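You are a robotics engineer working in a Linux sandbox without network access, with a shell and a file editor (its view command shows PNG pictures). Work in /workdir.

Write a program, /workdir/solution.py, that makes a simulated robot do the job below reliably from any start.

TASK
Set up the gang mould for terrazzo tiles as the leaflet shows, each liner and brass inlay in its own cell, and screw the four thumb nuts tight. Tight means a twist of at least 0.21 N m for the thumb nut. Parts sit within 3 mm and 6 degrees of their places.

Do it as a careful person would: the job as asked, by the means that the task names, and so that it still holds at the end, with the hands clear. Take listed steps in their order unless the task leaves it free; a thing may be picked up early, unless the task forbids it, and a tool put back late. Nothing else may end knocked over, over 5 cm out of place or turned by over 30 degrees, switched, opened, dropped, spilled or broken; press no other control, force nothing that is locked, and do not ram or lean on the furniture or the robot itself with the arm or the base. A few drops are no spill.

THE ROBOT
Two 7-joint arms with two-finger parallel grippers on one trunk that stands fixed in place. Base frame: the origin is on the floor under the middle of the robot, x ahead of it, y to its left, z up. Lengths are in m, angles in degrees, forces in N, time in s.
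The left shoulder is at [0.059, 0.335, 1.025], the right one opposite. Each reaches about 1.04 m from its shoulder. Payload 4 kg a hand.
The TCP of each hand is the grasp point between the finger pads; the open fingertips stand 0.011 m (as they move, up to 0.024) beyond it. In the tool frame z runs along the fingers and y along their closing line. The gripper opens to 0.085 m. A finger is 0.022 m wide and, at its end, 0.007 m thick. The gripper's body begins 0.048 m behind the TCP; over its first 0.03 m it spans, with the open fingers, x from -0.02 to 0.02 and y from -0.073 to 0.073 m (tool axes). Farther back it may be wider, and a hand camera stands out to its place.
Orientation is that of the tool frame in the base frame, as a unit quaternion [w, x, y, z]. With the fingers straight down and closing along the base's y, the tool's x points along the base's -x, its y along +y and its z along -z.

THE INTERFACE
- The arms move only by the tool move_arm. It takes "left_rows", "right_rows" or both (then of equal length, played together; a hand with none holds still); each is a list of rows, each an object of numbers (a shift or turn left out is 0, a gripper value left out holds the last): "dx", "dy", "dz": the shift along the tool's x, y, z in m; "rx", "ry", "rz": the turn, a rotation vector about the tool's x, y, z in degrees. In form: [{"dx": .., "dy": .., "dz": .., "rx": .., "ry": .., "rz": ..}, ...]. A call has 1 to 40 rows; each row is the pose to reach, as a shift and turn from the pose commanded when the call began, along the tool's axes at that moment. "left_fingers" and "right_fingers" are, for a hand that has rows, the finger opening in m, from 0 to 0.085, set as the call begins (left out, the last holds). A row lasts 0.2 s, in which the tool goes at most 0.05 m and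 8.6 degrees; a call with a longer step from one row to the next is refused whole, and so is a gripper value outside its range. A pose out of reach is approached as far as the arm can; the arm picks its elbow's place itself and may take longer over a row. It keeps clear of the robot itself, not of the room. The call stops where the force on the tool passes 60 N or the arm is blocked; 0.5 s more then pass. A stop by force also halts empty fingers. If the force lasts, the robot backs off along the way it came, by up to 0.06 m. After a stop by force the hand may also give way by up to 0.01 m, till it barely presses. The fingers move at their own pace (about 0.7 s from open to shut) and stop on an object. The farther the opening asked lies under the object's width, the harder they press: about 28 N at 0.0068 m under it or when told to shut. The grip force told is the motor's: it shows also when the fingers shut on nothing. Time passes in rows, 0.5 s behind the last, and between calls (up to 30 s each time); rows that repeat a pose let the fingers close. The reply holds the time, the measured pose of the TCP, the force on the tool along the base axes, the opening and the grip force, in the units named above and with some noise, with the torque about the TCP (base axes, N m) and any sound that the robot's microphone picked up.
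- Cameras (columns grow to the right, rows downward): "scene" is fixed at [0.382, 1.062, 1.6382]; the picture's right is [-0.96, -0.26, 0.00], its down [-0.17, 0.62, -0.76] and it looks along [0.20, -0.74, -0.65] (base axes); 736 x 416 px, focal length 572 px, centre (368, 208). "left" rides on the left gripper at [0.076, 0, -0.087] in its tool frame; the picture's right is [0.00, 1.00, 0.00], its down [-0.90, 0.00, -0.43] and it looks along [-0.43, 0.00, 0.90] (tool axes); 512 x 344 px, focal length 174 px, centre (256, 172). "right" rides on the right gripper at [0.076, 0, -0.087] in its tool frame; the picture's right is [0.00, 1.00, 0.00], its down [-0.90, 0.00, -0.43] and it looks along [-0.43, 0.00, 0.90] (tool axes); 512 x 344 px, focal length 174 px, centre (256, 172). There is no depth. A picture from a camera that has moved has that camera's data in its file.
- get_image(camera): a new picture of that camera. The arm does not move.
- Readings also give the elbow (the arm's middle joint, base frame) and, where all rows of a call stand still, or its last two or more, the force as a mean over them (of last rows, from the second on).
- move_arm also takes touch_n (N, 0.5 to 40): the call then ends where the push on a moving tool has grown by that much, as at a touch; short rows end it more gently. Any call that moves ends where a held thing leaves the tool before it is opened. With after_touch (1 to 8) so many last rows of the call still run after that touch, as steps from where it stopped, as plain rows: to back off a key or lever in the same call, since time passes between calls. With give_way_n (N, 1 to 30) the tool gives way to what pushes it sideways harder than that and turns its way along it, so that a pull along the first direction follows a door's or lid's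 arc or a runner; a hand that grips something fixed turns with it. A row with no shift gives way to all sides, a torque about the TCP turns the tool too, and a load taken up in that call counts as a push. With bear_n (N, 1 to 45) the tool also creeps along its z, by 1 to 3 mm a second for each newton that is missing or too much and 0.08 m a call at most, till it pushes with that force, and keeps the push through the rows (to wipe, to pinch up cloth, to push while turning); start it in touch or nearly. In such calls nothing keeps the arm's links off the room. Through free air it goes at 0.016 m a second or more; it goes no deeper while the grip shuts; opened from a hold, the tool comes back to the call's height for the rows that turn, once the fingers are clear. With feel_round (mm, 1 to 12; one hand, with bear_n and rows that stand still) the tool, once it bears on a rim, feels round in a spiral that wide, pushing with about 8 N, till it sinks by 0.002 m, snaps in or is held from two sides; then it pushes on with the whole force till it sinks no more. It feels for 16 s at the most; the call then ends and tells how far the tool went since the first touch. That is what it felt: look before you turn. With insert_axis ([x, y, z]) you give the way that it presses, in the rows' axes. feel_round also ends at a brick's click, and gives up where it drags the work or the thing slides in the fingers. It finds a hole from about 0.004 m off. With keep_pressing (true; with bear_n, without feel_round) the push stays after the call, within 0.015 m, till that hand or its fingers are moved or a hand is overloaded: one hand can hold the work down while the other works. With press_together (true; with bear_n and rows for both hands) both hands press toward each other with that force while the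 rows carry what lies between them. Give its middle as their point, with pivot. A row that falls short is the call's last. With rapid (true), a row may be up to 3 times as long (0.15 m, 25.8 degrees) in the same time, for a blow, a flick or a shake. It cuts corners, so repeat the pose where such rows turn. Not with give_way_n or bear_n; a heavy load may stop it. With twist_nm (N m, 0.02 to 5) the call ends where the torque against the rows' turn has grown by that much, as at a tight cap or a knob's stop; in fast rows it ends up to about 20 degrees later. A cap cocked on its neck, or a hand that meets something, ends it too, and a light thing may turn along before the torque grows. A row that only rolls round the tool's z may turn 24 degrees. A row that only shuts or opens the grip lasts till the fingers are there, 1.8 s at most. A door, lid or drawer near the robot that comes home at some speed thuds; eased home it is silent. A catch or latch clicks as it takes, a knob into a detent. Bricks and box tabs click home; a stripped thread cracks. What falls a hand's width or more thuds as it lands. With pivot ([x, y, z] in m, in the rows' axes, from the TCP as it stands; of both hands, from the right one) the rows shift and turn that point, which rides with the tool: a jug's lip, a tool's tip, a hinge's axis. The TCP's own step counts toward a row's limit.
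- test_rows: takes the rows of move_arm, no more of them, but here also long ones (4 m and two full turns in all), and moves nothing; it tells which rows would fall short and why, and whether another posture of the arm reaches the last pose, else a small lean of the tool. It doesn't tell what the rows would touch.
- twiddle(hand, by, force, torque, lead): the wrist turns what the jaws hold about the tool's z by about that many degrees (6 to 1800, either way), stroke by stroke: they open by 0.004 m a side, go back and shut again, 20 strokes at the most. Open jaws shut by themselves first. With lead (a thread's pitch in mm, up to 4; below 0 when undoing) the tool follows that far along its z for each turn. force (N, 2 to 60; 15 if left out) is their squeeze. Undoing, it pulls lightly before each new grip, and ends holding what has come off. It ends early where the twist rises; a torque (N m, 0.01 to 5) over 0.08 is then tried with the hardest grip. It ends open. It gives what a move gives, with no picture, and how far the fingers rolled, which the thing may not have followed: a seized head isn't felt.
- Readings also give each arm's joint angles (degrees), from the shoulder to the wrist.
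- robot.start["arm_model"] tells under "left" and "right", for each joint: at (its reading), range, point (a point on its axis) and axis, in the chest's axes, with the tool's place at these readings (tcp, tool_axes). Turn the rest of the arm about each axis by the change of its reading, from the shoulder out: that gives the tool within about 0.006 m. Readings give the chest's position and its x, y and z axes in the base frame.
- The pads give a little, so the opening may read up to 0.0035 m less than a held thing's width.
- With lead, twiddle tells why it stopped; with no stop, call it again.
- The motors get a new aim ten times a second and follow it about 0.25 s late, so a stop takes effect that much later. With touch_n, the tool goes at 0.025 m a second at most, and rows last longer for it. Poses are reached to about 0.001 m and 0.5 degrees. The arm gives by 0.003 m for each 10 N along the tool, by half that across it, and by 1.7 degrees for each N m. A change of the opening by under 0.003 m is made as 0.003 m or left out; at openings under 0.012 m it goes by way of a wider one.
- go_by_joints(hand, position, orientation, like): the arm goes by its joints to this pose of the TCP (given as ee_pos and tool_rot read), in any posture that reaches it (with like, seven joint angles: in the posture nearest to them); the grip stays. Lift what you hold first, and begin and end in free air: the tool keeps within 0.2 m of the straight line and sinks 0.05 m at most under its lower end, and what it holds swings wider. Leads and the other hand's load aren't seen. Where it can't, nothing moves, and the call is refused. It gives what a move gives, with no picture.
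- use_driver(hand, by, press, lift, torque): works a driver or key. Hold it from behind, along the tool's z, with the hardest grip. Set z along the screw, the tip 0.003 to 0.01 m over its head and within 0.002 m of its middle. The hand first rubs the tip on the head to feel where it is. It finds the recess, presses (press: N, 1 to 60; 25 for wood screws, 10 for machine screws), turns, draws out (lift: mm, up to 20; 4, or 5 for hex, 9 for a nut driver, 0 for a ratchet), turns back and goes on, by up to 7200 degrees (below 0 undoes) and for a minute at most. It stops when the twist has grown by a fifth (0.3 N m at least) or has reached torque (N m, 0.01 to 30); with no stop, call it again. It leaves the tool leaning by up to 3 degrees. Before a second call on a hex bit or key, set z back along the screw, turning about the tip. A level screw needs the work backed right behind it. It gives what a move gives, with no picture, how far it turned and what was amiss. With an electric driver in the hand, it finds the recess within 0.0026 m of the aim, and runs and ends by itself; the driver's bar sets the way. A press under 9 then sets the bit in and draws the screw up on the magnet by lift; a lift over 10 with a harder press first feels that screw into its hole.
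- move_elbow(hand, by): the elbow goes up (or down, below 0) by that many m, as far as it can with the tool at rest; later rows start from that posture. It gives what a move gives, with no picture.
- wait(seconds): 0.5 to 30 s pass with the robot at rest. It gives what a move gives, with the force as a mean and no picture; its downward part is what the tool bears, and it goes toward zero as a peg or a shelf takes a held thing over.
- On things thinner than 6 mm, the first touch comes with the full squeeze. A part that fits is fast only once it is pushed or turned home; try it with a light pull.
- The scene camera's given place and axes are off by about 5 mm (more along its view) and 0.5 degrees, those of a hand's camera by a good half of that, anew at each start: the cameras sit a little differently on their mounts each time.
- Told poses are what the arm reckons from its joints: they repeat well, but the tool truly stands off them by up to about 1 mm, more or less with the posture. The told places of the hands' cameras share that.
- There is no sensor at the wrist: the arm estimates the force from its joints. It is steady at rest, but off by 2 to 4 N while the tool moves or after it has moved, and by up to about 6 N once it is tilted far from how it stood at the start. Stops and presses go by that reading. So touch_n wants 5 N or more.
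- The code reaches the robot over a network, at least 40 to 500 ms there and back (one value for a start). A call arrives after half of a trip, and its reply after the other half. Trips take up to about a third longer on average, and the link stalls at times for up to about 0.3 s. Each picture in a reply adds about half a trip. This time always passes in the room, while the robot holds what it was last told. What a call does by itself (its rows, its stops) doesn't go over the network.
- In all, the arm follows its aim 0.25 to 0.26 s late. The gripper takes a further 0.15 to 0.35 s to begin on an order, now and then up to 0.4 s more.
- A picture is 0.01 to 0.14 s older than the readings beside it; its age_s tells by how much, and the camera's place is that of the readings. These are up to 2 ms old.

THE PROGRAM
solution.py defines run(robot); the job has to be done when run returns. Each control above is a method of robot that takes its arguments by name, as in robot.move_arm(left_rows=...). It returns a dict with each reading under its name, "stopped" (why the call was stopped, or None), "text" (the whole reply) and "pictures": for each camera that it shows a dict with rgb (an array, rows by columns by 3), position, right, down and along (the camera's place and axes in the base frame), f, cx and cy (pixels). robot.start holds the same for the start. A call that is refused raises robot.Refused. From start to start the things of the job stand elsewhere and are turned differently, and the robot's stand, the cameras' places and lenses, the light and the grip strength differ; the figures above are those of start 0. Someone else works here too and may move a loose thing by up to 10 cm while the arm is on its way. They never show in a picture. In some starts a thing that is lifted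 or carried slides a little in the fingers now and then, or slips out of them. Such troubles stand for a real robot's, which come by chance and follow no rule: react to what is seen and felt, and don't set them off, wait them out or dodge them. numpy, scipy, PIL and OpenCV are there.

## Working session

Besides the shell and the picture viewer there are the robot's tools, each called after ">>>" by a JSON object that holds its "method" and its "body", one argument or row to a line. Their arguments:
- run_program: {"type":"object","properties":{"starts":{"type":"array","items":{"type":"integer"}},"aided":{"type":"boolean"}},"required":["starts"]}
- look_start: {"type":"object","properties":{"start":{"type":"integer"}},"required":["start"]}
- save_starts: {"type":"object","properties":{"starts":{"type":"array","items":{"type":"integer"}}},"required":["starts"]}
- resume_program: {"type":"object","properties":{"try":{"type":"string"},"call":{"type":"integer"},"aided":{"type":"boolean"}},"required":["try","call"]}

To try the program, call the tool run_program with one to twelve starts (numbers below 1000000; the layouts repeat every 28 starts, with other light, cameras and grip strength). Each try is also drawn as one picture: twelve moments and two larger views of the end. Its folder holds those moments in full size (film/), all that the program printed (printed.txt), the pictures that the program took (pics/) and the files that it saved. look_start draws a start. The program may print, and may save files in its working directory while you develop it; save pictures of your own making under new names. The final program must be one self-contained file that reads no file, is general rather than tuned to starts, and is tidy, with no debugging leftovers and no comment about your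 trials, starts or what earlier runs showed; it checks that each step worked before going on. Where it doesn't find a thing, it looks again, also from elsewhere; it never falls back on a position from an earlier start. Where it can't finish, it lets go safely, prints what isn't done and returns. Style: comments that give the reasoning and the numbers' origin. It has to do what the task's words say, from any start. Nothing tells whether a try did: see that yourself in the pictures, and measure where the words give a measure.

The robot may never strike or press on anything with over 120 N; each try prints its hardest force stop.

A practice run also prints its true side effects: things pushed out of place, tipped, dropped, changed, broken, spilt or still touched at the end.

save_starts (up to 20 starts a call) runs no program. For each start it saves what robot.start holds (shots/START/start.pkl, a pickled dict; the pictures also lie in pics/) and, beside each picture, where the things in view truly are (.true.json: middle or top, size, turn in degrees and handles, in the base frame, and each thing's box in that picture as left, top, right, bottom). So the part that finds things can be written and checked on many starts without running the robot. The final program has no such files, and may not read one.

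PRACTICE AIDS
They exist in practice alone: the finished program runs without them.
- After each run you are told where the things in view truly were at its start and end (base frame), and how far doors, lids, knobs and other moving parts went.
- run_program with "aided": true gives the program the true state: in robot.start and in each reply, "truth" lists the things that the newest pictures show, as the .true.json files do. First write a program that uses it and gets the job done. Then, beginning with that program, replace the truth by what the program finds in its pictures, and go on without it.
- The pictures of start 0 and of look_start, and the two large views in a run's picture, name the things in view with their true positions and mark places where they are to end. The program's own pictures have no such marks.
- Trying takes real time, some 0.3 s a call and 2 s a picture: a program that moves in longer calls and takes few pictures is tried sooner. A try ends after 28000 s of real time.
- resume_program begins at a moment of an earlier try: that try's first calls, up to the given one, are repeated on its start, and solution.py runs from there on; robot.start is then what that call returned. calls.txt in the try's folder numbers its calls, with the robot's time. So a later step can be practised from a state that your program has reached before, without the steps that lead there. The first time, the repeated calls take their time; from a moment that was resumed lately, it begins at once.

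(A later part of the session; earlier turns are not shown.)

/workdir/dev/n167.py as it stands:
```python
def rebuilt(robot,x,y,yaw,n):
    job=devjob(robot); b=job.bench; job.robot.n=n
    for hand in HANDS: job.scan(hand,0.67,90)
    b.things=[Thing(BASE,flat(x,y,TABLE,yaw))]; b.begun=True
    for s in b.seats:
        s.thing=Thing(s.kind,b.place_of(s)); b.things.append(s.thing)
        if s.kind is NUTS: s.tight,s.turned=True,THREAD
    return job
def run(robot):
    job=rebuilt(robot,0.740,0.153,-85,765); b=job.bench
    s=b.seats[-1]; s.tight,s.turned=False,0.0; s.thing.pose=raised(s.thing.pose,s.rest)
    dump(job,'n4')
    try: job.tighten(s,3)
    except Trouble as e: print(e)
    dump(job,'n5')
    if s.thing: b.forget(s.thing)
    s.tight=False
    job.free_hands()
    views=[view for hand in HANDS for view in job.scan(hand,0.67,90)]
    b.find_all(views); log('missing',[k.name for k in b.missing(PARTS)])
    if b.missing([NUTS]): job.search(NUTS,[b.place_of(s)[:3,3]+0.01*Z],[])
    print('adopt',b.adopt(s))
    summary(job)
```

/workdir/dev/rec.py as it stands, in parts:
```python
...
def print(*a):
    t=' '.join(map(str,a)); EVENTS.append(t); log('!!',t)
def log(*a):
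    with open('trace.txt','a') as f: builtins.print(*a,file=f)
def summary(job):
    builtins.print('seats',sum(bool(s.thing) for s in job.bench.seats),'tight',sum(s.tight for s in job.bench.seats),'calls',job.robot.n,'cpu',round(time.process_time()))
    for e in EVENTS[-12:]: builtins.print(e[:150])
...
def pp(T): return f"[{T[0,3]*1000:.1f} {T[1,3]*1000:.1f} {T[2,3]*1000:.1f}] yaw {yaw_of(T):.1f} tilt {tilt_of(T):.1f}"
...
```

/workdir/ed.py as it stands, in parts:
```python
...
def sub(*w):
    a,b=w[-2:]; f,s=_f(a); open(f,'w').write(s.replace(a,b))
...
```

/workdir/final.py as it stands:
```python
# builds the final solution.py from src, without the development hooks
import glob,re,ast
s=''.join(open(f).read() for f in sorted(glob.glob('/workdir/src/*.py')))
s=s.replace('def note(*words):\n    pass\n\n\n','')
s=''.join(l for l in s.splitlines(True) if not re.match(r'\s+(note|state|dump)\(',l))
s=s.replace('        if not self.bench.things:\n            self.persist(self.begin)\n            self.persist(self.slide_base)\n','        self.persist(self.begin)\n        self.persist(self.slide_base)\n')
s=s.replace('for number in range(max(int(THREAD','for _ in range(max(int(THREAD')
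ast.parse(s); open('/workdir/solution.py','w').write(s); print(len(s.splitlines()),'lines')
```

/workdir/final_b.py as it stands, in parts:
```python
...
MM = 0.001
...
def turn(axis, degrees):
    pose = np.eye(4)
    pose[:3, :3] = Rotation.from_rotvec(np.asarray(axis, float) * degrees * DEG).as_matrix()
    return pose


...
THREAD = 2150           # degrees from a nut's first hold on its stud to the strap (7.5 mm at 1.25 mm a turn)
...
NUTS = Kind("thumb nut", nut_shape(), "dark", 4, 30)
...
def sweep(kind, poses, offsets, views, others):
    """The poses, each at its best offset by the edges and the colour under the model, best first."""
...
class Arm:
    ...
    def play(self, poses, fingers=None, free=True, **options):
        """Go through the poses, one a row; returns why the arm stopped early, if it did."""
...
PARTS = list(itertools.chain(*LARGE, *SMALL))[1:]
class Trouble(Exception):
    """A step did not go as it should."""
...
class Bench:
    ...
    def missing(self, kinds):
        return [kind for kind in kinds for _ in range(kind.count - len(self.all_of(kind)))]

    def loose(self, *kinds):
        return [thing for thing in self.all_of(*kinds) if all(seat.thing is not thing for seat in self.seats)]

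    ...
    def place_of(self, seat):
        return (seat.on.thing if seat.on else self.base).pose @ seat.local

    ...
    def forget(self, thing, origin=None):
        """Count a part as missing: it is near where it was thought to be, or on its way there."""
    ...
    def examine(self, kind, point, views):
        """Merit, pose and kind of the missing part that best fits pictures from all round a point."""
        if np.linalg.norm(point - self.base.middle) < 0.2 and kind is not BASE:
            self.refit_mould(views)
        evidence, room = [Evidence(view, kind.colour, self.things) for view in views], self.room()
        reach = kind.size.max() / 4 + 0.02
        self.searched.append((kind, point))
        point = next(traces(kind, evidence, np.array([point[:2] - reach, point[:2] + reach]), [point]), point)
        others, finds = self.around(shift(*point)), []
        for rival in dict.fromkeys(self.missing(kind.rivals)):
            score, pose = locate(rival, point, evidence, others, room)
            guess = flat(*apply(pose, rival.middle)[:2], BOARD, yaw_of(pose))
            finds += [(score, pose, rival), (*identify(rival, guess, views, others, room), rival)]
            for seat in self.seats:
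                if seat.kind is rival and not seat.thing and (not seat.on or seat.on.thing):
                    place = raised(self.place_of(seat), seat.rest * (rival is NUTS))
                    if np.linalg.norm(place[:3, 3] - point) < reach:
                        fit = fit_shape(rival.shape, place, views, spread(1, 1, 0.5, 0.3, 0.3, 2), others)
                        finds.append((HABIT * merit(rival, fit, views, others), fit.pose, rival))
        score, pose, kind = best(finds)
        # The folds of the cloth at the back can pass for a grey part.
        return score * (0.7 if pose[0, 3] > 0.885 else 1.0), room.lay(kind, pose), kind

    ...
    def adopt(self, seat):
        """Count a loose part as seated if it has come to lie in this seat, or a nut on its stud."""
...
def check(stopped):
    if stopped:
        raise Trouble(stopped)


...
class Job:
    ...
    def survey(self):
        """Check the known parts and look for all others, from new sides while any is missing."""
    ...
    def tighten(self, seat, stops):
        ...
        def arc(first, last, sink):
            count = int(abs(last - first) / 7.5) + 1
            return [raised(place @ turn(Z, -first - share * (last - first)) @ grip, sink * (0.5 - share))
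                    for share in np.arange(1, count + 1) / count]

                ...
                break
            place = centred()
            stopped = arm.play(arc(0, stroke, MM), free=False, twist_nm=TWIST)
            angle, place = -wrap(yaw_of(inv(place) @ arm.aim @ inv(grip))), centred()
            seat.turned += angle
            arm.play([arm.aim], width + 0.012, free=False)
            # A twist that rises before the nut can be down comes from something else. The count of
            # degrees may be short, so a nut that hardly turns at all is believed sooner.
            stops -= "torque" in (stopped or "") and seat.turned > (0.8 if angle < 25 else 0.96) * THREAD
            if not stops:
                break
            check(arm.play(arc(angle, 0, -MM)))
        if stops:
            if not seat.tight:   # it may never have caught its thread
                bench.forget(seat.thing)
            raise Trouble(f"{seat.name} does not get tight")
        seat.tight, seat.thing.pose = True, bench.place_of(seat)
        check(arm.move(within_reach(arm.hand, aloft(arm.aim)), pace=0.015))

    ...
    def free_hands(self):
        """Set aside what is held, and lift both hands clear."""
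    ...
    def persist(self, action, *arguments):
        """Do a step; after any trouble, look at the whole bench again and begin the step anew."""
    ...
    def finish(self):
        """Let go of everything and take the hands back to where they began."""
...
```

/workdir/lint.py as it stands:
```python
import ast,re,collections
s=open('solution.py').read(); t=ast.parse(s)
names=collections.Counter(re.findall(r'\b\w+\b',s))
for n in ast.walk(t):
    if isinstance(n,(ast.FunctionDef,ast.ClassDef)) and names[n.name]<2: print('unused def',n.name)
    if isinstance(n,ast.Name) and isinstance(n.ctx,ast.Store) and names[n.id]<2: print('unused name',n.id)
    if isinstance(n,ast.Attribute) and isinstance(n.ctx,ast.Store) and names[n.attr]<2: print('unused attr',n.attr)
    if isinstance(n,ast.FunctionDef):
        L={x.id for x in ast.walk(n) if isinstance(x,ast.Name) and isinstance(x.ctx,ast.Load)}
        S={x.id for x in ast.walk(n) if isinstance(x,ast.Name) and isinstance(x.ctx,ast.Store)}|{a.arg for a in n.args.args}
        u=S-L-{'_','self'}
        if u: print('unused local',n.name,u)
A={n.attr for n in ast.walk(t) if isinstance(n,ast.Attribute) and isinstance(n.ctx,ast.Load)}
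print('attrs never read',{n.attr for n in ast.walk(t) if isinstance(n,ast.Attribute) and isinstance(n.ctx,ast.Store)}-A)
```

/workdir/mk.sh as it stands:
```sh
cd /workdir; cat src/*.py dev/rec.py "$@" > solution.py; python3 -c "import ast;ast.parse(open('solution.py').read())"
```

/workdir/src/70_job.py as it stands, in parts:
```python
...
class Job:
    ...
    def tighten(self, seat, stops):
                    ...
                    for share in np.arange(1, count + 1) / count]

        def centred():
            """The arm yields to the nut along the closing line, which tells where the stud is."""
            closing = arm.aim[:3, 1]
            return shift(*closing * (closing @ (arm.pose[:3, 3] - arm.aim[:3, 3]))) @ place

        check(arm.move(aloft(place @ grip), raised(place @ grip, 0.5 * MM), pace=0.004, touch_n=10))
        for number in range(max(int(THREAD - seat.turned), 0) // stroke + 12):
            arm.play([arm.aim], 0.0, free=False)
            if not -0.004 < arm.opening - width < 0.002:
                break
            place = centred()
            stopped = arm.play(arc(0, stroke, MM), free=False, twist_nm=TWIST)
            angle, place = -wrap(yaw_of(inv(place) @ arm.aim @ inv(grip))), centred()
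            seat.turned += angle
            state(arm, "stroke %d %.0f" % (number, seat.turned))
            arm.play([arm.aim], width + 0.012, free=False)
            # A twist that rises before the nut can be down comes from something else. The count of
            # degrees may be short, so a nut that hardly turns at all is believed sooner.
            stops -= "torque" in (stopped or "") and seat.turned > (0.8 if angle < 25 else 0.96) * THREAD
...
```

```bash
cd /workdir; grep -v "look" runs/046_start167/trace.txt | cut -c1-230 | sed -n '1,5p;20,60p'; grep -n "def pad_edges" -B1 -A3 src/*.py | head; grep -A3 "^# 90[0-9] \|^# 89[0-9] " runs/046_start167/replies.txt | cut -c1-220 | head -40
```

```text
== checkpoint n4 call 793 t 1646.0 cpu 3
  strokes left 90 0.0 20.0 -0.0 -150.0
  mould 0.52 0.52 4033 [-1.08  0.54 -0.13 -0.   -0.02  0.16]
stroke 0 90 l [795.6  76.  816.2] e [-0.1 -0.   0.1] [ 0.1 -0.  -0.1] F [ 2.9  2.  -1.5] Tq [-0.14, 0.2, -0.27] w 28.8 22.8 t 1662.5  
stroke 1 180 l [795.7  76.1 817.2] e [0.1 0.1 1.1] [-0.13 -0.13  0.  ] F [2.4 1.4 2.1] Tq [-0.05, 0.14, -0.05] w 29.3 22.8 t 1671.3  
stroke 16 1530 l [795.9  75.8 816.7] e [ 0.2 -0.3  0.6] [-0.07 -0.32 -0.22] F [ 3.7 -0.5  1.7] Tq [0.1, 0.12, -0.35] w 28.8 23.0 t 1806.7  
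stroke 17 1620 l [796.1  75.9 816.4] e [ 0.3 -0.1  0.3] [ 0.12 -0.41 -0.04] F [2.3 2.7 1.7] Tq [-0.17, 0.26, -0.22] w 28.8 22.9 t 1816.0  
stroke 18 1710 l [795.9  75.9 815.9] e [ 0.  -0.4 -0.2] [-0.03 -0.19  0.02] F [-1.4  1.1  1.2] Tq [0.15, 0.27, -0.2] w 28.8 22.6 t 1824.9  
stroke 19 1800 l [796.   75.6 816.4] e [ 0.2 -0.5  0.3] [-0.02 -0.2  -0.08] F [ 3.8 -0.2  1. ] Tq [-0.17, 0.01, -0.23] w 28.8 22.6 t 1833.7  
stroke 20 1890 l [795.6  76.  816.5] e [-0.2  0.1  0.4] [ 0.1  -0.26 -0.16] F [1.9 0.9 2.1] Tq [0.16, 0.21, -0.17] w 28.8 22.9 t 1842.5  
stroke 21 1980 l [795.6  76.3 816.8] e [-0.   0.3  0.7] [ 0.1  -0.26 -0.16] F [0.6 1.  1.6] Tq [0.18, -0.12, -0.13] w 28.8 22.9 t 1851.3  
stroke 22 2070 l [795.6  76.1 817.1] e [-0.2  0.2  1. ] [ 0.17 -0.02  0.17] F [ 2.5  1.5 -0.7] Tq [-0.2, 0.09, -0.11] w 28.8 22.8 t 1860.1  
stroke 23 2130 l [794.3  74.5 817.2] e [0. 0. 0.] [0. 0. 0.] F [ 2.5  1.6 -0.3] Tq [-0.05, 0.14, -0.21] w 29.3 22.5 t 1868.7  10 (left hand): the torque grew by the amount asked; th 
stroke 24 2159 l [794.2  71.6 816.7] e [0. 0. 0.] [0. 0. 0.] F [ 3.4  0.  -0.1] Tq [0.25, 0.15, -0.19] w 29.3 23.4 t 1875.7  5 (left hand): the torque grew by the amount asked; the 
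stroke 25 2249 l [795.8  75.5 817.5] e [-0.1 -0.   1.4] [-0.16 -0.07  0.41] F [1.3 3.4 1.2] Tq [-0.19, 0.09, -0.07] w 29.3 22.5 t 1883.1  
stroke 26 2339 l [795.6  75.9 817. ] e [ 0.1 -0.   0.9] [ 0.29 -0.18  0.52] F [2.8 1.3 2.4] Tq [-0.11, 0.4, -0.1] w 29.3 22.8 t 1892.3  
stroke 27 2342 l [794.5  69.9 817. ] e [0. 0. 0.] [0. 0. 0.] F [-0.4  1.7  1.2] Tq [-0.09, 0.24, -0.02] w 29.5 22.6 t 1899.2  2 (left hand): the torque grew by the amount asked; the 
== checkpoint n5 call 909 t 1901.5 cpu 5
  mould 0.53 0.53 0.53 0.53 0.49 9242 [-0.04  0.51 -0.2   0.   -0.02  0.17]
  found thumb nut [839.2 67.2 744.5] yaw 8.0 tilt 29.6
missing []
!! adopt None
src/20_models.py-39-
src/20_models.py:40:def pad_edges(opening):
src/20_models.py-41-    """The edges of the two pads that the hand's camera sees, as measured in its pictures."""
src/20_models.py-42-    pads, tip, half = Shape(), tip_ahead(opening) / MM, opening / 2 / MM
src/20_models.py-43-    for s in (-1, 1):
# 890 move_arm {'left_fingers': 0.0, 'left_rows': (1, [0.0, 0.0, 0.0, 0.0, 0.0, 0.0])} 
 time_s: 1865.8
left_ee_pos: [0.7939, 0.0692, 0.8178]
left_tool_rot: [-0.044, 0.951, 0.256, 0.167]
--
# 891 move_arm {'twist_nm': 0.35, 'left_rows': (13, [4.2, -5.0, 2.7, -30.7, 0.0, 84.5])} 
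 time_s: 1868.7
left_ee_pos: [0.7943, 0.0745, 0.8172]
left_tool_rot: [0.047, 0.95, -0.257, 0.17]
--
# 892 move_arm {'left_fingers': 0.041999999999999996, 'left_rows': (1, [0.0, 0.0, 0.0, 0.0, 0.0, 0.0])} 
 time_s: 1869.9
left_ee_pos: [0.7943, 0.0745, 0.8171]
left_tool_rot: [0.048, 0.95, -0.258, 0.17]
--
# 893 move_arm {'left_rows': (9, [2.1, 4.6, 0.9, 20.9, -0.2, -56.7])} 
 time_s: 1872.3
left_ee_pos: [0.7934, 0.0692, 0.8168]
left_tool_rot: [-0.045, 0.951, 0.255, 0.168]
--
# 894 move_arm {'left_fingers': 0.0, 'left_rows': (1, [0.0, 0.0, 0.0, 0.0, 0.0, 0.0])} 
 time_s: 1873.6
left_ee_pos: [0.7935, 0.0691, 0.817]
left_tool_rot: [-0.044, 0.951, 0.255, 0.169]
--
# 895 move_arm {'twist_nm': 0.35, 'left_rows': (13, [4.7, -4.6, 2.5, -30.8, -0.0, 84.4])} 
 time_s: 1875.7
left_ee_pos: [0.7942, 0.0716, 0.8167]
left_tool_rot: [-0.004, 0.985, 0.017, 0.174]
--
# 896 move_arm {'left_fingers': 0.041999999999999996, 'left_rows': (1, [0.0, 0.0, 0.0, 0.0, 0.0, 0.0])} 
 time_s: 1876.8
left_ee_pos: [0.7941, 0.0716, 0.8165]
left_tool_rot: [-0.004, 0.985, 0.017, 0.174]
--
# 897 move_arm {'left_rows': (4, [-0.1, 2.4, -0.4, 9.5, -0.1, -26.5])} 
 time_s: 1878.3
left_ee_pos: [0.7941, 0.0698, 0.8162]
left_tool_rot: [-0.044, 0.951, 0.258, 0.166]
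--
```

```bash
cd /workdir && grep -n "^def sweep" -A24 src/*.py | cut -d- -f3-; grep -n "^def lattice" -A8 src/*.py | cut -d- -f3-; grep -n "^def traces" -A48 src/*.py | cut -d- -f3-;  grep -n "^def merit" -A26 src/*.py | cut -d- -f3-; grep -n "^FOUND\|^CLEARLY\|^HABIT" src/*.py; cat ed.py; cat src/80_run.py; grep -n "^NUTS" -A2 src/25_kinds.py
```

```text
src/35_find.py:148:def sweep(kind, poses, offsets, views, others):
    """The poses, each at its best offset by the edges and the colour under the model, best first."""
    scores = []
    for pose in poses:
        edges, colour, lengths = np.zeros(len(offsets)), 0.0, 1e-6
        for view in views:
            samples = view.edges_of(kind.shape, pose, others)
            if not len(samples):
                continue
            _, normals, length = view.lay(samples, pose)
            count = 150 if kind.size[0] > 0.1 else 70
            some = np.linspace(0, len(samples) - 1, count).astype(int)
            pixels = view.project(apply(pose, np.r_[samples[some, :3], kind.body]) + offsets[:, None])
            free = view.pick(view.free, pixels)
            ridges = view.ridge_at(pixels[:, :count], normals[some]) * free[:, :count]
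            hits = view.pick(view.masks[kind.colour], pixels[:, count:]) * free[:, count:]
            edges += length.sum() * ridges.mean(1)
            colour += length.sum() * hits.sum(1) / np.maximum(free[:, count:].sum(1), 1)
            lengths += length.sum()
        scores.append(edges / lengths * (0.3 + colour / lengths))
    return [shift(*offsets[scores[i].argmax()]) @ poses[i] for i in np.argsort(-np.max(scores, 1))]


def settle(kind, start, views, others, room, doubt):
    """Fit a resting part from a start, within a doubt along the room's axes. Gives merit and pose."""
src/35_find.py:142:def lattice(first, second, reach=(9, 9), step=1.5):
    """Shifts along two directions, up to so many mm."""
    steps = [np.arange(-far, far + 0.1, step) * MM for far in reach]
    return np.array(list(itertools.product(*steps))) @ [first, second]


def sweep(kind, poses, offsets, views, others):
    """The poses, each at its best offset by the edges and the colour under the model, best first."""
    scores = []
src/37_strays.py:67:def traces(kind, evidence, area, trail, reach=0.1):
    """Where the pictures agree most that there is something of the kind's colour, near a trail of points."""
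    blur, layers = min(kind.size[:2].min() / 4 + 0.004, 0.012) / CELL, []
    heights = TABLE + np.arange(6, 60, 8) * MM
    for z in heights:
        points, votes, total = level_grid(area, z), 0.0, 1.0
        for one in evidence:
            weight = one.view.pick(one.view.free, one.view.project(points)) * nearness(one.view, points)
            votes, total = votes + weight * np.maximum(one.at(points), -0.3), total + weight
        layers.append(cv2.GaussianBlur(np.maximum(votes / total, 0), (0, 0), blur))
    score, height = np.max(layers, 0), heights[np.argmax(layers, 0)]
    score *= closeness(points, trail, reach)
    while score.max() > 0.05:
        at = np.unravel_index(score.argmax(), score.shape)
        yield np.r_[points[at][:2], height[at]]
        score[np.linalg.norm(points - points[at], axis=-1) < 0.05] = 0


def surface_of(kind, count):
    """Points scattered evenly over a kind's hull, and its outward normals there."""
    hull, random = ConvexHull(kind.corners), np.random.default_rng(0)
    corners = kind.corners[hull.simplices]
    areas = np.linalg.norm(np.cross(corners[:, 1] - corners[:, 0], corners[:, 2] - corners[:, 0]), axis=1)
    faces = np.searchsorted(np.cumsum(areas), (np.arange(count) + 0.5) / count * areas.sum())
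    shares = random.dirichlet(np.ones(3), count)
    return (corners[faces] * shares[..., None]).sum(1), hull.equations[faces, :3] * hull.area / count


def grope(kind, point, evidence, count):
    """Poses near a point at which the kind's outline takes in the most votes, best first.

    Many random poses each climb by random steps that get smaller.
    """
    random = np.random.default_rng(0)
    surface = np.array(surface_of(kind, 120))
    edges = kind.shape.samples[kind.shape.samples[:, 13] == 0]
    stride = len(edges) / 120
    edges = edges[(np.arange(120) * stride).astype(int)]
    edges = np.array([edges[:, :3], edges[:, 3:6] * edges[:, 12:13] * stride, edges[:, 6:9], edges[:, 9:12]])
    for samples in (surface, edges):
        samples[0] -= kind.middle
    arms = np.sqrt((kind.size ** 2).sum() - kind.size ** 2) / 2   # how far a turn about each axis carries a corner
    strides = np.sqrt(kind.size / kind.size.max()) / 2            # steps are longest along the part
    outline = np.linalg.norm(surface[1], axis=1).sum() / 4        # on average a quarter of the surface
    whole = sum(outline * one.view.focal ** 2 / ((point - one.view.eye) ** 2).sum() for one in evidence)

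    def votes(turns, places):
        placed = [samples[:, None] @ np.swapaxes(turns, 1, 2) for samples in (surface, edges)]
        for samples in placed:
src/35_find.py:89:def merit(kind, fit, views, others):
    """A fit's support, lowered where the pictures show other colours or edges within its outline."""
    coloured = covered = explained = total = 1.0
    for view in views:
        outline = view.outline(kind.shape.solids, fit.pose)
        free = view.outline(kind.shape.vague, fit.pose) == 0
        for shape, pose in others:
            if pose[2, 3] + shape.middles[:, 2].max() > fit.pose[2, 3]:
                free &= view.outline(shape.solids, pose) == 0
        drawn = np.zeros_like(outline)
        samples = view.edges_of(kind.shape, fit.pose, others)
        for share in np.linspace(-0.5, 0.5, 5):
            points = samples[:, :3] + share * samples[:, 3:6] * samples[:, 12:13]
            column, row = view.project(apply(fit.pose, points)).round().astype(int).clip(0, view.size - 1).T
            drawn[row, column] = 1
        near = (cv2.dilate(outline, np.ones((7, 7))) > 0) & view.free
        edges, free = view.crests[:, near].max(0) ** 2.0, free[near]
        drawn = cv2.dilate(drawn, np.ones((3, 3)))[near] > 0
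        # Over other parts, stray edges may be theirs; there the usual three quarters count as explained.
        explained += edges @ (drawn * np.where(free, 1.0, 0.75))
        total += edges @ (drawn | free)
        shown = view.masks[kind.colour]
        if kind is NUTS and apply(inv(fit.pose), view.eye)[2] < 0:   # its hub faces the camera
            hub = view.outline(kind.shape.solids[1:], fit.pose) > 0
            shown = np.where(hub, view.masks["brass"] | view.masks["yellow"], shown)
        coloured += (shown & view.free)[outline > 0].sum()
        covered += view.free[outline > 0].sum()
src/35_find.py:10:FOUND = 0.14                         # least merit of a true find
src/35_find.py:11:CLEARLY = 0.2                        # the same where any attitude is tried, as chance then fits better
src/35_find.py:15:HABIT = 1.15                         # how much better a new reading must fit than the old one
import glob
def _f(a):
    F=[f for f in glob.glob('/workdir/src/*.py') if a in open(f).read()]
    assert len(F)==1 and open(F[0]).read().count(a)==1,(F,a); return F[0],open(F[0]).read()
def sub(*w):
    a,b=w[-2:]; f,s=_f(a); open(f,'w').write(s.replace(a,b))
def between(*w):
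    a,b,new=w[-3:]; f,s=_f(a); i=s.index(a); j=s.index(b,i+1) if b else len(s); open(f,'w').write(s[:i]+new+s[j:])


def run(robot):
    job = Job(robot)
    try:
        job.work()
    except Trouble as trouble:
        print("Giving up:", trouble)
    finally:
        job.finish()
    undone = [seat.name for seat in job.bench.seats if not seat.done]
    print("Not done: " + "; ".join(undone) if undone else "The mould is set up and its four nuts are tight.")
28:NUTS = Kind("thumb nut", nut_shape(), "dark", 4, 30)
29-LINERS = {colour: Kind(colour + " liner", liner_shape(colour), colour, 1, 360) for colour in CELLS}
30-INLAYS = {colour: Kind(name + " inlay", inlay_shape(name), "brass", 1,
```

```bash
cd /workdir && python3 - <<'E'
from ed import *
sub("""                    if np.linalg.norm(place[:3, 3] - point) < reach:
""","""                    if np.linalg.norm(place[:3, 3] - point) < reach:
                        if rival is NUTS:   # it may be any way down its stud, with its teeth anyhow
                            turned = [place @ turn(Z, angle) for angle in range(0, NUTS.period, 5)]
                            place = sweep(NUTS, turned, np.outer(np.linspace(0, -seat.rest, 6), Z), views, others)[0]
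""")
sub("""        for number in range(max(int(THREAD - seat.turned), 0) // stroke + 12):
            arm.play([arm.aim], 0.0, free=False)
            if not -0.004 < arm.opening - width < 0.002:
                break
""","""        met = 0
        for number in range(max(int(THREAD - seat.turned), 0) // stroke + 1440 // stroke):
            arm.play([arm.aim], 0.0, free=False)
            if not -0.004 < arm.opening - width < 0.002:
                if not seat.tight:   # it may have come off its stud
                    bench.forget(seat.thing)
                raise Trouble("the fingers did not close on " + seat.name)
""")
sub("""            stops -= "torque" in (stopped or "") and seat.turned > (0.8 if angle < 25 else 0.96) * THREAD
            if not stops:
                break
            check(arm.play(arc(angle, 0, -MM)))
        if stops:
            if not seat.tight:   # it may never have caught its thread
                bench.forget(seat.thing)
            raise Trouble(f"{seat.name} does not get tight")
""","""            met += "torque" in (stopped or "") and seat.turned > (0.8 if angle < 25 else 0.96) * THREAD
            # A weak grip skids over the teeth of a tight nut at nearly that torque, so not every stroke
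            # meets it. Two turns past the thread's end, one that has is enough.
            if met == stops or met and seat.turned > THREAD + 720:
                break
            check(arm.play(arc(angle, 0, -MM)))
        else:
            raise Trouble(f"{seat.name} does not get tight")
""")
sub("range(max(int(THREAD - seat.turned), 0) // stroke + 1440 // stroke):","range(int(max(THREAD - seat.turned, 0) + 4 * 360) // stroke):")
sub("seat.turned > THREAD + 720:","seat.turned > THREAD + 2 * 360:")
E
python3 - <<'E'
s=open('/workdir/dev/n167.py').read()
s=s[:s.index("    if s.thing: b.forget")]+"""    if s.thing: b.forget(s.thing)
    s.tight=False
    job.free_hands()
    job.survey()
    log('missing',[k.name for k in b.missing(PARTS)], [pp(t.pose) for t in b.loose(NUTS)], pp(b.place_of(s)))
    print('adopt',bool(b.adopt(s)),s.turned)
    job.persist(job.advance,b.steps[-1])
    for seat in b.steps[-1]: job.persist(job.tighten,seat,1)
    job.finish()
    summary(job)
"""
open('/workdir/dev/n167.py','w').write(s)
E
bash mk.sh dev/n167.py
```

```text
(no output)
```

>>> {"method": "resume_program", "body": {
  "try": "045_start167",
  "call": 765
}}

```text
start 167: the program ran to its end; ended at 2162 s after 265 calls; force stops 0; side effects: none; picture: runs/047_start167/film.png
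truly, at the start (base frame, m): gang mould base middle [0.752, 0.145, 0.767], turned -84.0 degrees; slotted side middle [0.685, 0.364, 0.771], turned 0.0 degrees; clamp strap middle [0.685, 0.536, 0.761], turned 0.0 degrees; slotted side middle [0.685, 0.421, 0.771], turned 0.0 degrees; clamp strap middle [0.685, 0.479, 0.761], turned 0.0 degrees; divider middle [0.585, -0.095, 0.77], turned -90.0 degrees; divider middle [0.635, -0.095, 0.77], turned -90.0 degrees; divider middle [0.685, -0.095, 0.77], turned -90.0 degrees; divider middle [0.735, -0.095, 0.77], turned -90.0 degrees; divider middle [0.785, -0.095, 0.77], turned -90.0 degrees; round inlay middle [0.765, -0.184, 0.758], turned -90.0 degrees; red liner middle [0.614, 0.107, 0.756], turned 176.0 degrees; square inlay middle [0.537, -0.111, 0.756], turned 90.0 degrees; blue liner middle [0.59, 0.262, 0.756], turned -90.0 degrees; green liner middle [0.59, 0.028, 0.755], turned -90.0 degrees; hexagon inlay middle [0.846, -0.206, 0.749], turned 147.0 degrees
truly, at the end (base frame, m): gang mould base middle [0.74, 0.153, 0.767], turned -85.0 degrees; slotted side middle [0.79, 0.158, 0.765], turned 95.0 degrees; clamp strap middle [0.79, 0.158, 0.783], turned -85.0 degrees; slotted side middle [0.69, 0.148, 0.765], turned -85.0 degrees; clamp strap middle [0.69, 0.15, 0.783], turned -85.0 degrees; divider middle [0.728, 0.269, 0.772], turned -174.0 degrees; divider middle [0.734, 0.211, 0.772], turned -174.0 degrees; divider middle [0.74, 0.154, 0.772], turned -174.0 degrees; divider middle [0.745, 0.096, 0.772], turned -175.0 degrees; divider middle [0.751, 0.038, 0.772], turned -174.0 degrees; round inlay middle [0.724, 0.239, 0.769], turned -40.0 degrees; red liner middle [0.732, 0.24, 0.758], turned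 -85.0 degrees; square inlay middle [0.729, 0.182, 0.769], turned 95.0 degrees; blue liner middle [0.737, 0.183, 0.758], turned -85.0 degrees; green liner middle [0.742, 0.125, 0.757], turned -84.0 degrees; hexagon inlay middle [0.74, 0.066, 0.769], turned 155.0 degrees
seats 20 tight 4 calls 1030 cpu 55
adopt True 2150.0
```

```bash
cd /workdir; grep -v "look" runs/047_start167/trace.txt | sed -E 's/ F \[[^]]*\]//' | cut -c1-170 | sed -n '24,100p'
```

```text
stroke 20 1890 l [795.7  76.4 816.7] e [-0.2  0.5  0.6] [-0.16 -0.27 -0.21] Tq [0.06, 0.04, -0.38] w 28.8 22.7 t 1842.3  
stroke 21 1980 l [795.7  76.3 816.6] e [-0.2  0.3  0.5] [ 0.12 -0.15  0.05] Tq [0.05, 0.2, -0.13] w 28.8 23.0 t 1850.8  
stroke 22 2070 l [795.8  76.1 816.6] e [-0.1  0.1  0.5] [ 0.03 -0.07  0.09] Tq [-0.3, 0.19, -0.12] w 28.8 22.9 t 1860.0  
stroke 23 2160 l [795.5  76.7 816.8] e [-0.3  0.5  0.7] [-0.11  0.03  0.42] Tq [-0.17, -0.06, -0.15] w 29.3 22.9 t 1869.5  
stroke 24 2250 l [795.7  75.9 816.7] e [-0.2 -0.1  0.6] [0.14 0.04 0.6 ] Tq [0.0, -0.05, 0.17] w 28.8 23.3 t 1880.0  
stroke 25 2254 l [794.2  70.  817.1] e [0. 0. 0.] [0. 0. 0.] Tq [-0.27, 0.08, -0.02] w 29.5 22.6 t 1886.3  2 (left hand): the torque grew by the amount asked; the 
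stroke 26 2344 l [795.1  77.3 816.7] e [-0.4  1.1  0.6] [0.05 0.48 0.33] Tq [-0.25, 0.0, 0.02] w 28.8 22.3 t 1892.7  
stroke 27 2349 l [794.8  70.4 816.8] e [0. 0. 0.] [0. 0. 0.] Tq [-0.24, 0.02, -0.03] w 29.5 22.8 t 1899.5  3 (left hand): the torque grew by the amount asked; the 
stroke 28 2439 l [796.4  75.1 817.3] e [ 0.2 -0.3  1.2] [-0.1  -0.26  0.21] Tq [-0.45, -0.14, 0.0] w 28.8 23.0 t 1907.4  
stroke 29 2529 l [796.   75.6 816.9] e [ 0.2 -0.6  0.8] [-0.27  0.08 -0.02] Tq [0.32, 0.06, -0.12] w 28.8 22.8 t 1917.2  
stroke 30 2619 l [795.9  75.7 816.6] e [ 0.2 -0.5  0.5] [-0.05 -0.13  0.35] Tq [-0.2, -0.03, 0.02] w 29.3 22.9 t 1926.4  
stroke 31 2622 l [794.2  69.6 817.1] e [0. 0. 0.] [0. 0. 0.] Tq [0.11, 0.37, 0.0] w 29.3 23.1 t 1932.6  2 (left hand): the torque grew by the amount asked; the 
== checkpoint n5 call 925 t 1934.9 cpu 4
  mould 0.52 0.52 0.52 0.52 0.52 9224 [-0.08  0.02 -0.12  0.02 -0.02  0.13]
  found thumb nut [814.4 236.6 749.0] yaw 21.5 tilt 0.0
  mould 0.51 0.51 11798 [-0.39 -0.54  0.19  0.03 -0.08 -0.11]
  examined thumb nut 0.18 0.09 [817.4 223.3 760.4] yaw 7.9 tilt 71.8
  mould 0.51 0.51 12449 [ 0.75  0.21  0.42 -0.02 -0.04  0.02]
  examined thumb nut 0.14 0.15 [718.5 105.1 743.0] yaw -29.5 tilt 19.0
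  mould 0.47 0.47 2327 [-0.28  0.1   0.31  0.02 -0.03  0.01]
  examined thumb nut 0.13 0.11 [946.7 92.4 766.5] yaw 51.8 tilt 51.5
  mould 0.48 0.48 10990 [ 0.15  0.35  0.29  0.06 -0.07 -0.07]
  examined thumb nut 0.45 0.18 0.52 [798.0 72.2 788.6] yaw -87.1 tilt 0.1
  found thumb nut [798.0 72.2 787.0] yaw -87.1 tilt 0.1
missing [] ['[798.0 72.2 787.0] yaw -87.1 tilt 0.1'] [798.6 71.7 787.0] yaw -84.9 tilt 0.0
!! adopt True 2150.0
  strokes left 90 0.0 20.0 -0.0 -149.9
  mould 0.54 0.54 4107 [ 0.3  -0.49  0.15 -0.   -0.    0.07]
stroke 0 2164 l [793.3  70.6 816.7] e [0. 0. 0.] [0. 0. 0.] Tq [-0.11, 0.16, -0.16] w 30.0 22.7 t 2083.5  3 (left hand): the torque grew by the amount asked; the 
stroke 1 2168 l [794.6  70.3 817.7] e [0. 0. 0.] [0. 0. 0.] Tq [0.05, 0.21, -0.13] w 29.3 23.0 t 2088.4  3 (left hand): the torque grew by the amount asked; the 
stroke 2 2258 l [795.7  76.1 816.7] e [0.1 0.2 0.6] [-0.47 -0.46  0.1 ] Tq [0.06, 0.01, -0.2] w 29.3 22.7 t 2097.0  
stroke 3 2262 l [794.3  70.  817.2] e [0. 0. 0.] [0. 0. 0.] Tq [0.07, 0.3, -0.06] w 29.3 22.9 t 2103.2  2 (left hand): the torque grew by the amount asked; the 
  strokes left 120 -0.0 -0.0 -0.0 -159.82
  mould 0.54 0.54 5478 [ 0.01 -0.09  0.43 -0.01 -0.05  0.03]
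stroke 0 2166 l [682.5 236.1 814.6] e [0. 0. 0.] [0. 0. 0.] Tq [0.04, 0.16, -0.06] w 29.3 22.9 t 2113.8  3 (left hand): the torque grew by the amount asked; the 
  strokes left 120 -0.0 -0.0 -0.0 -159.79
  mould 0.53 0.53 5871 [-0.2   0.42  0.54  0.01 -0.02 -0.09]
stroke 0 2238 l [698.5  63.3 814.7] e [0. 0. 0.] [0. 0. 0.] Tq [-0.2, 0.25, -0.07] w 29.5 22.1 t 2127.3  14 (left hand): the torque grew by the amount asked; th 
  strokes left 120 -0.0 10.0 0.0 -129.88
  mould 0.53 0.53 1544 [-0.81 -0.95 -0.01  0.   -0.    0.11]
stroke 0 2173 l [780.1 244.1 816.5] e [0. 0. 0.] [0. 0. 0.] Tq [0.31, 0.33, 0.11] w 29.3 22.9 t 2139.9  4 (left hand): the torque grew by the amount asked; the 
  strokes left 90 -0.0 20.0 0.0 -149.77
  mould 0.52 0.52 4110 [ 0.53  0.77 -0.01 -0.   -0.01 -0.09]
stroke 0 2268 l [795.1  70.6 817. ] e [0. 0. 0.] [0. 0. 0.] Tq [0.0, 0.23, 0.13] w 29.3 22.8 t 2150.3  3 (left hand): the torque grew by the amount asked; the 
```

```bash
cd /workdir && python3 final.py && python3 lint.py; diff final_b.py solution.py; awk 'length>120' solution.py | head
```

```text
2588 lines
unused local tighten {'number'}
attrs never read set()
1967a1968,1970
>                         if rival is NUTS:   # it may be any way down its stud, with its teeth anyhow
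>                             turned = [place @ turn(Z, angle) for angle in range(0, NUTS.period, 5)]
>                             place = sweep(NUTS, turned, np.outer(np.linspace(0, -seat.rest, 6), Z), views, others)[0]
2473c2476,2477
<         for _ in range(max(int(THREAD - seat.turned), 0) // stroke + 12):
---
>         met = 0
>         for number in range(int(max(THREAD - seat.turned, 0) + 4 * 360) // stroke):
2476c2480,2482
<                 break
---
>                 if not seat.tight:   # it may have come off its stud
>                     bench.forget(seat.thing)
>                 raise Trouble("the fingers did not close on " + seat.name)
2484,2485c2490,2493
<             stops -= "torque" in (stopped or "") and seat.turned > (0.8 if angle < 25 else 0.96) * THREAD
<             if not stops:
---
>             met += "torque" in (stopped or "") and seat.turned > (0.8 if angle < 25 else 0.96) * THREAD
>             # A weak grip skids over the teeth of a tight nut at nearly that torque, so not every stroke
>             # meets it. Two turns past the thread's end, one that has is enough.
>             if met == stops or met and seat.turned > THREAD + 2 * 360:
2488,2490c2496
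<         if stops:
<             if not seat.tight:   # it may never have caught its thread
<                 bench.forget(seat.thing)
---
>         else:
```

```bash
cd /workdir && grep -n "number" final.py; sed -i 's/for number in range(max(int(THREAD/for number in range(int(max(THREAD/; s/for _ in range(max(int(THREAD/for _ in range(int(max(THREAD/' final.py; python3 final.py && python3 lint.py; grep -n "in range(int(max(THREAD" solution.py
```

```text
7:s=s.replace('for number in range(max(int(THREAD','for _ in range(max(int(THREAD')
2588 lines
attrs never read set()
2477:        for _ in range(int(max(THREAD - seat.turned, 0) + 4 * 360) // stroke):
```

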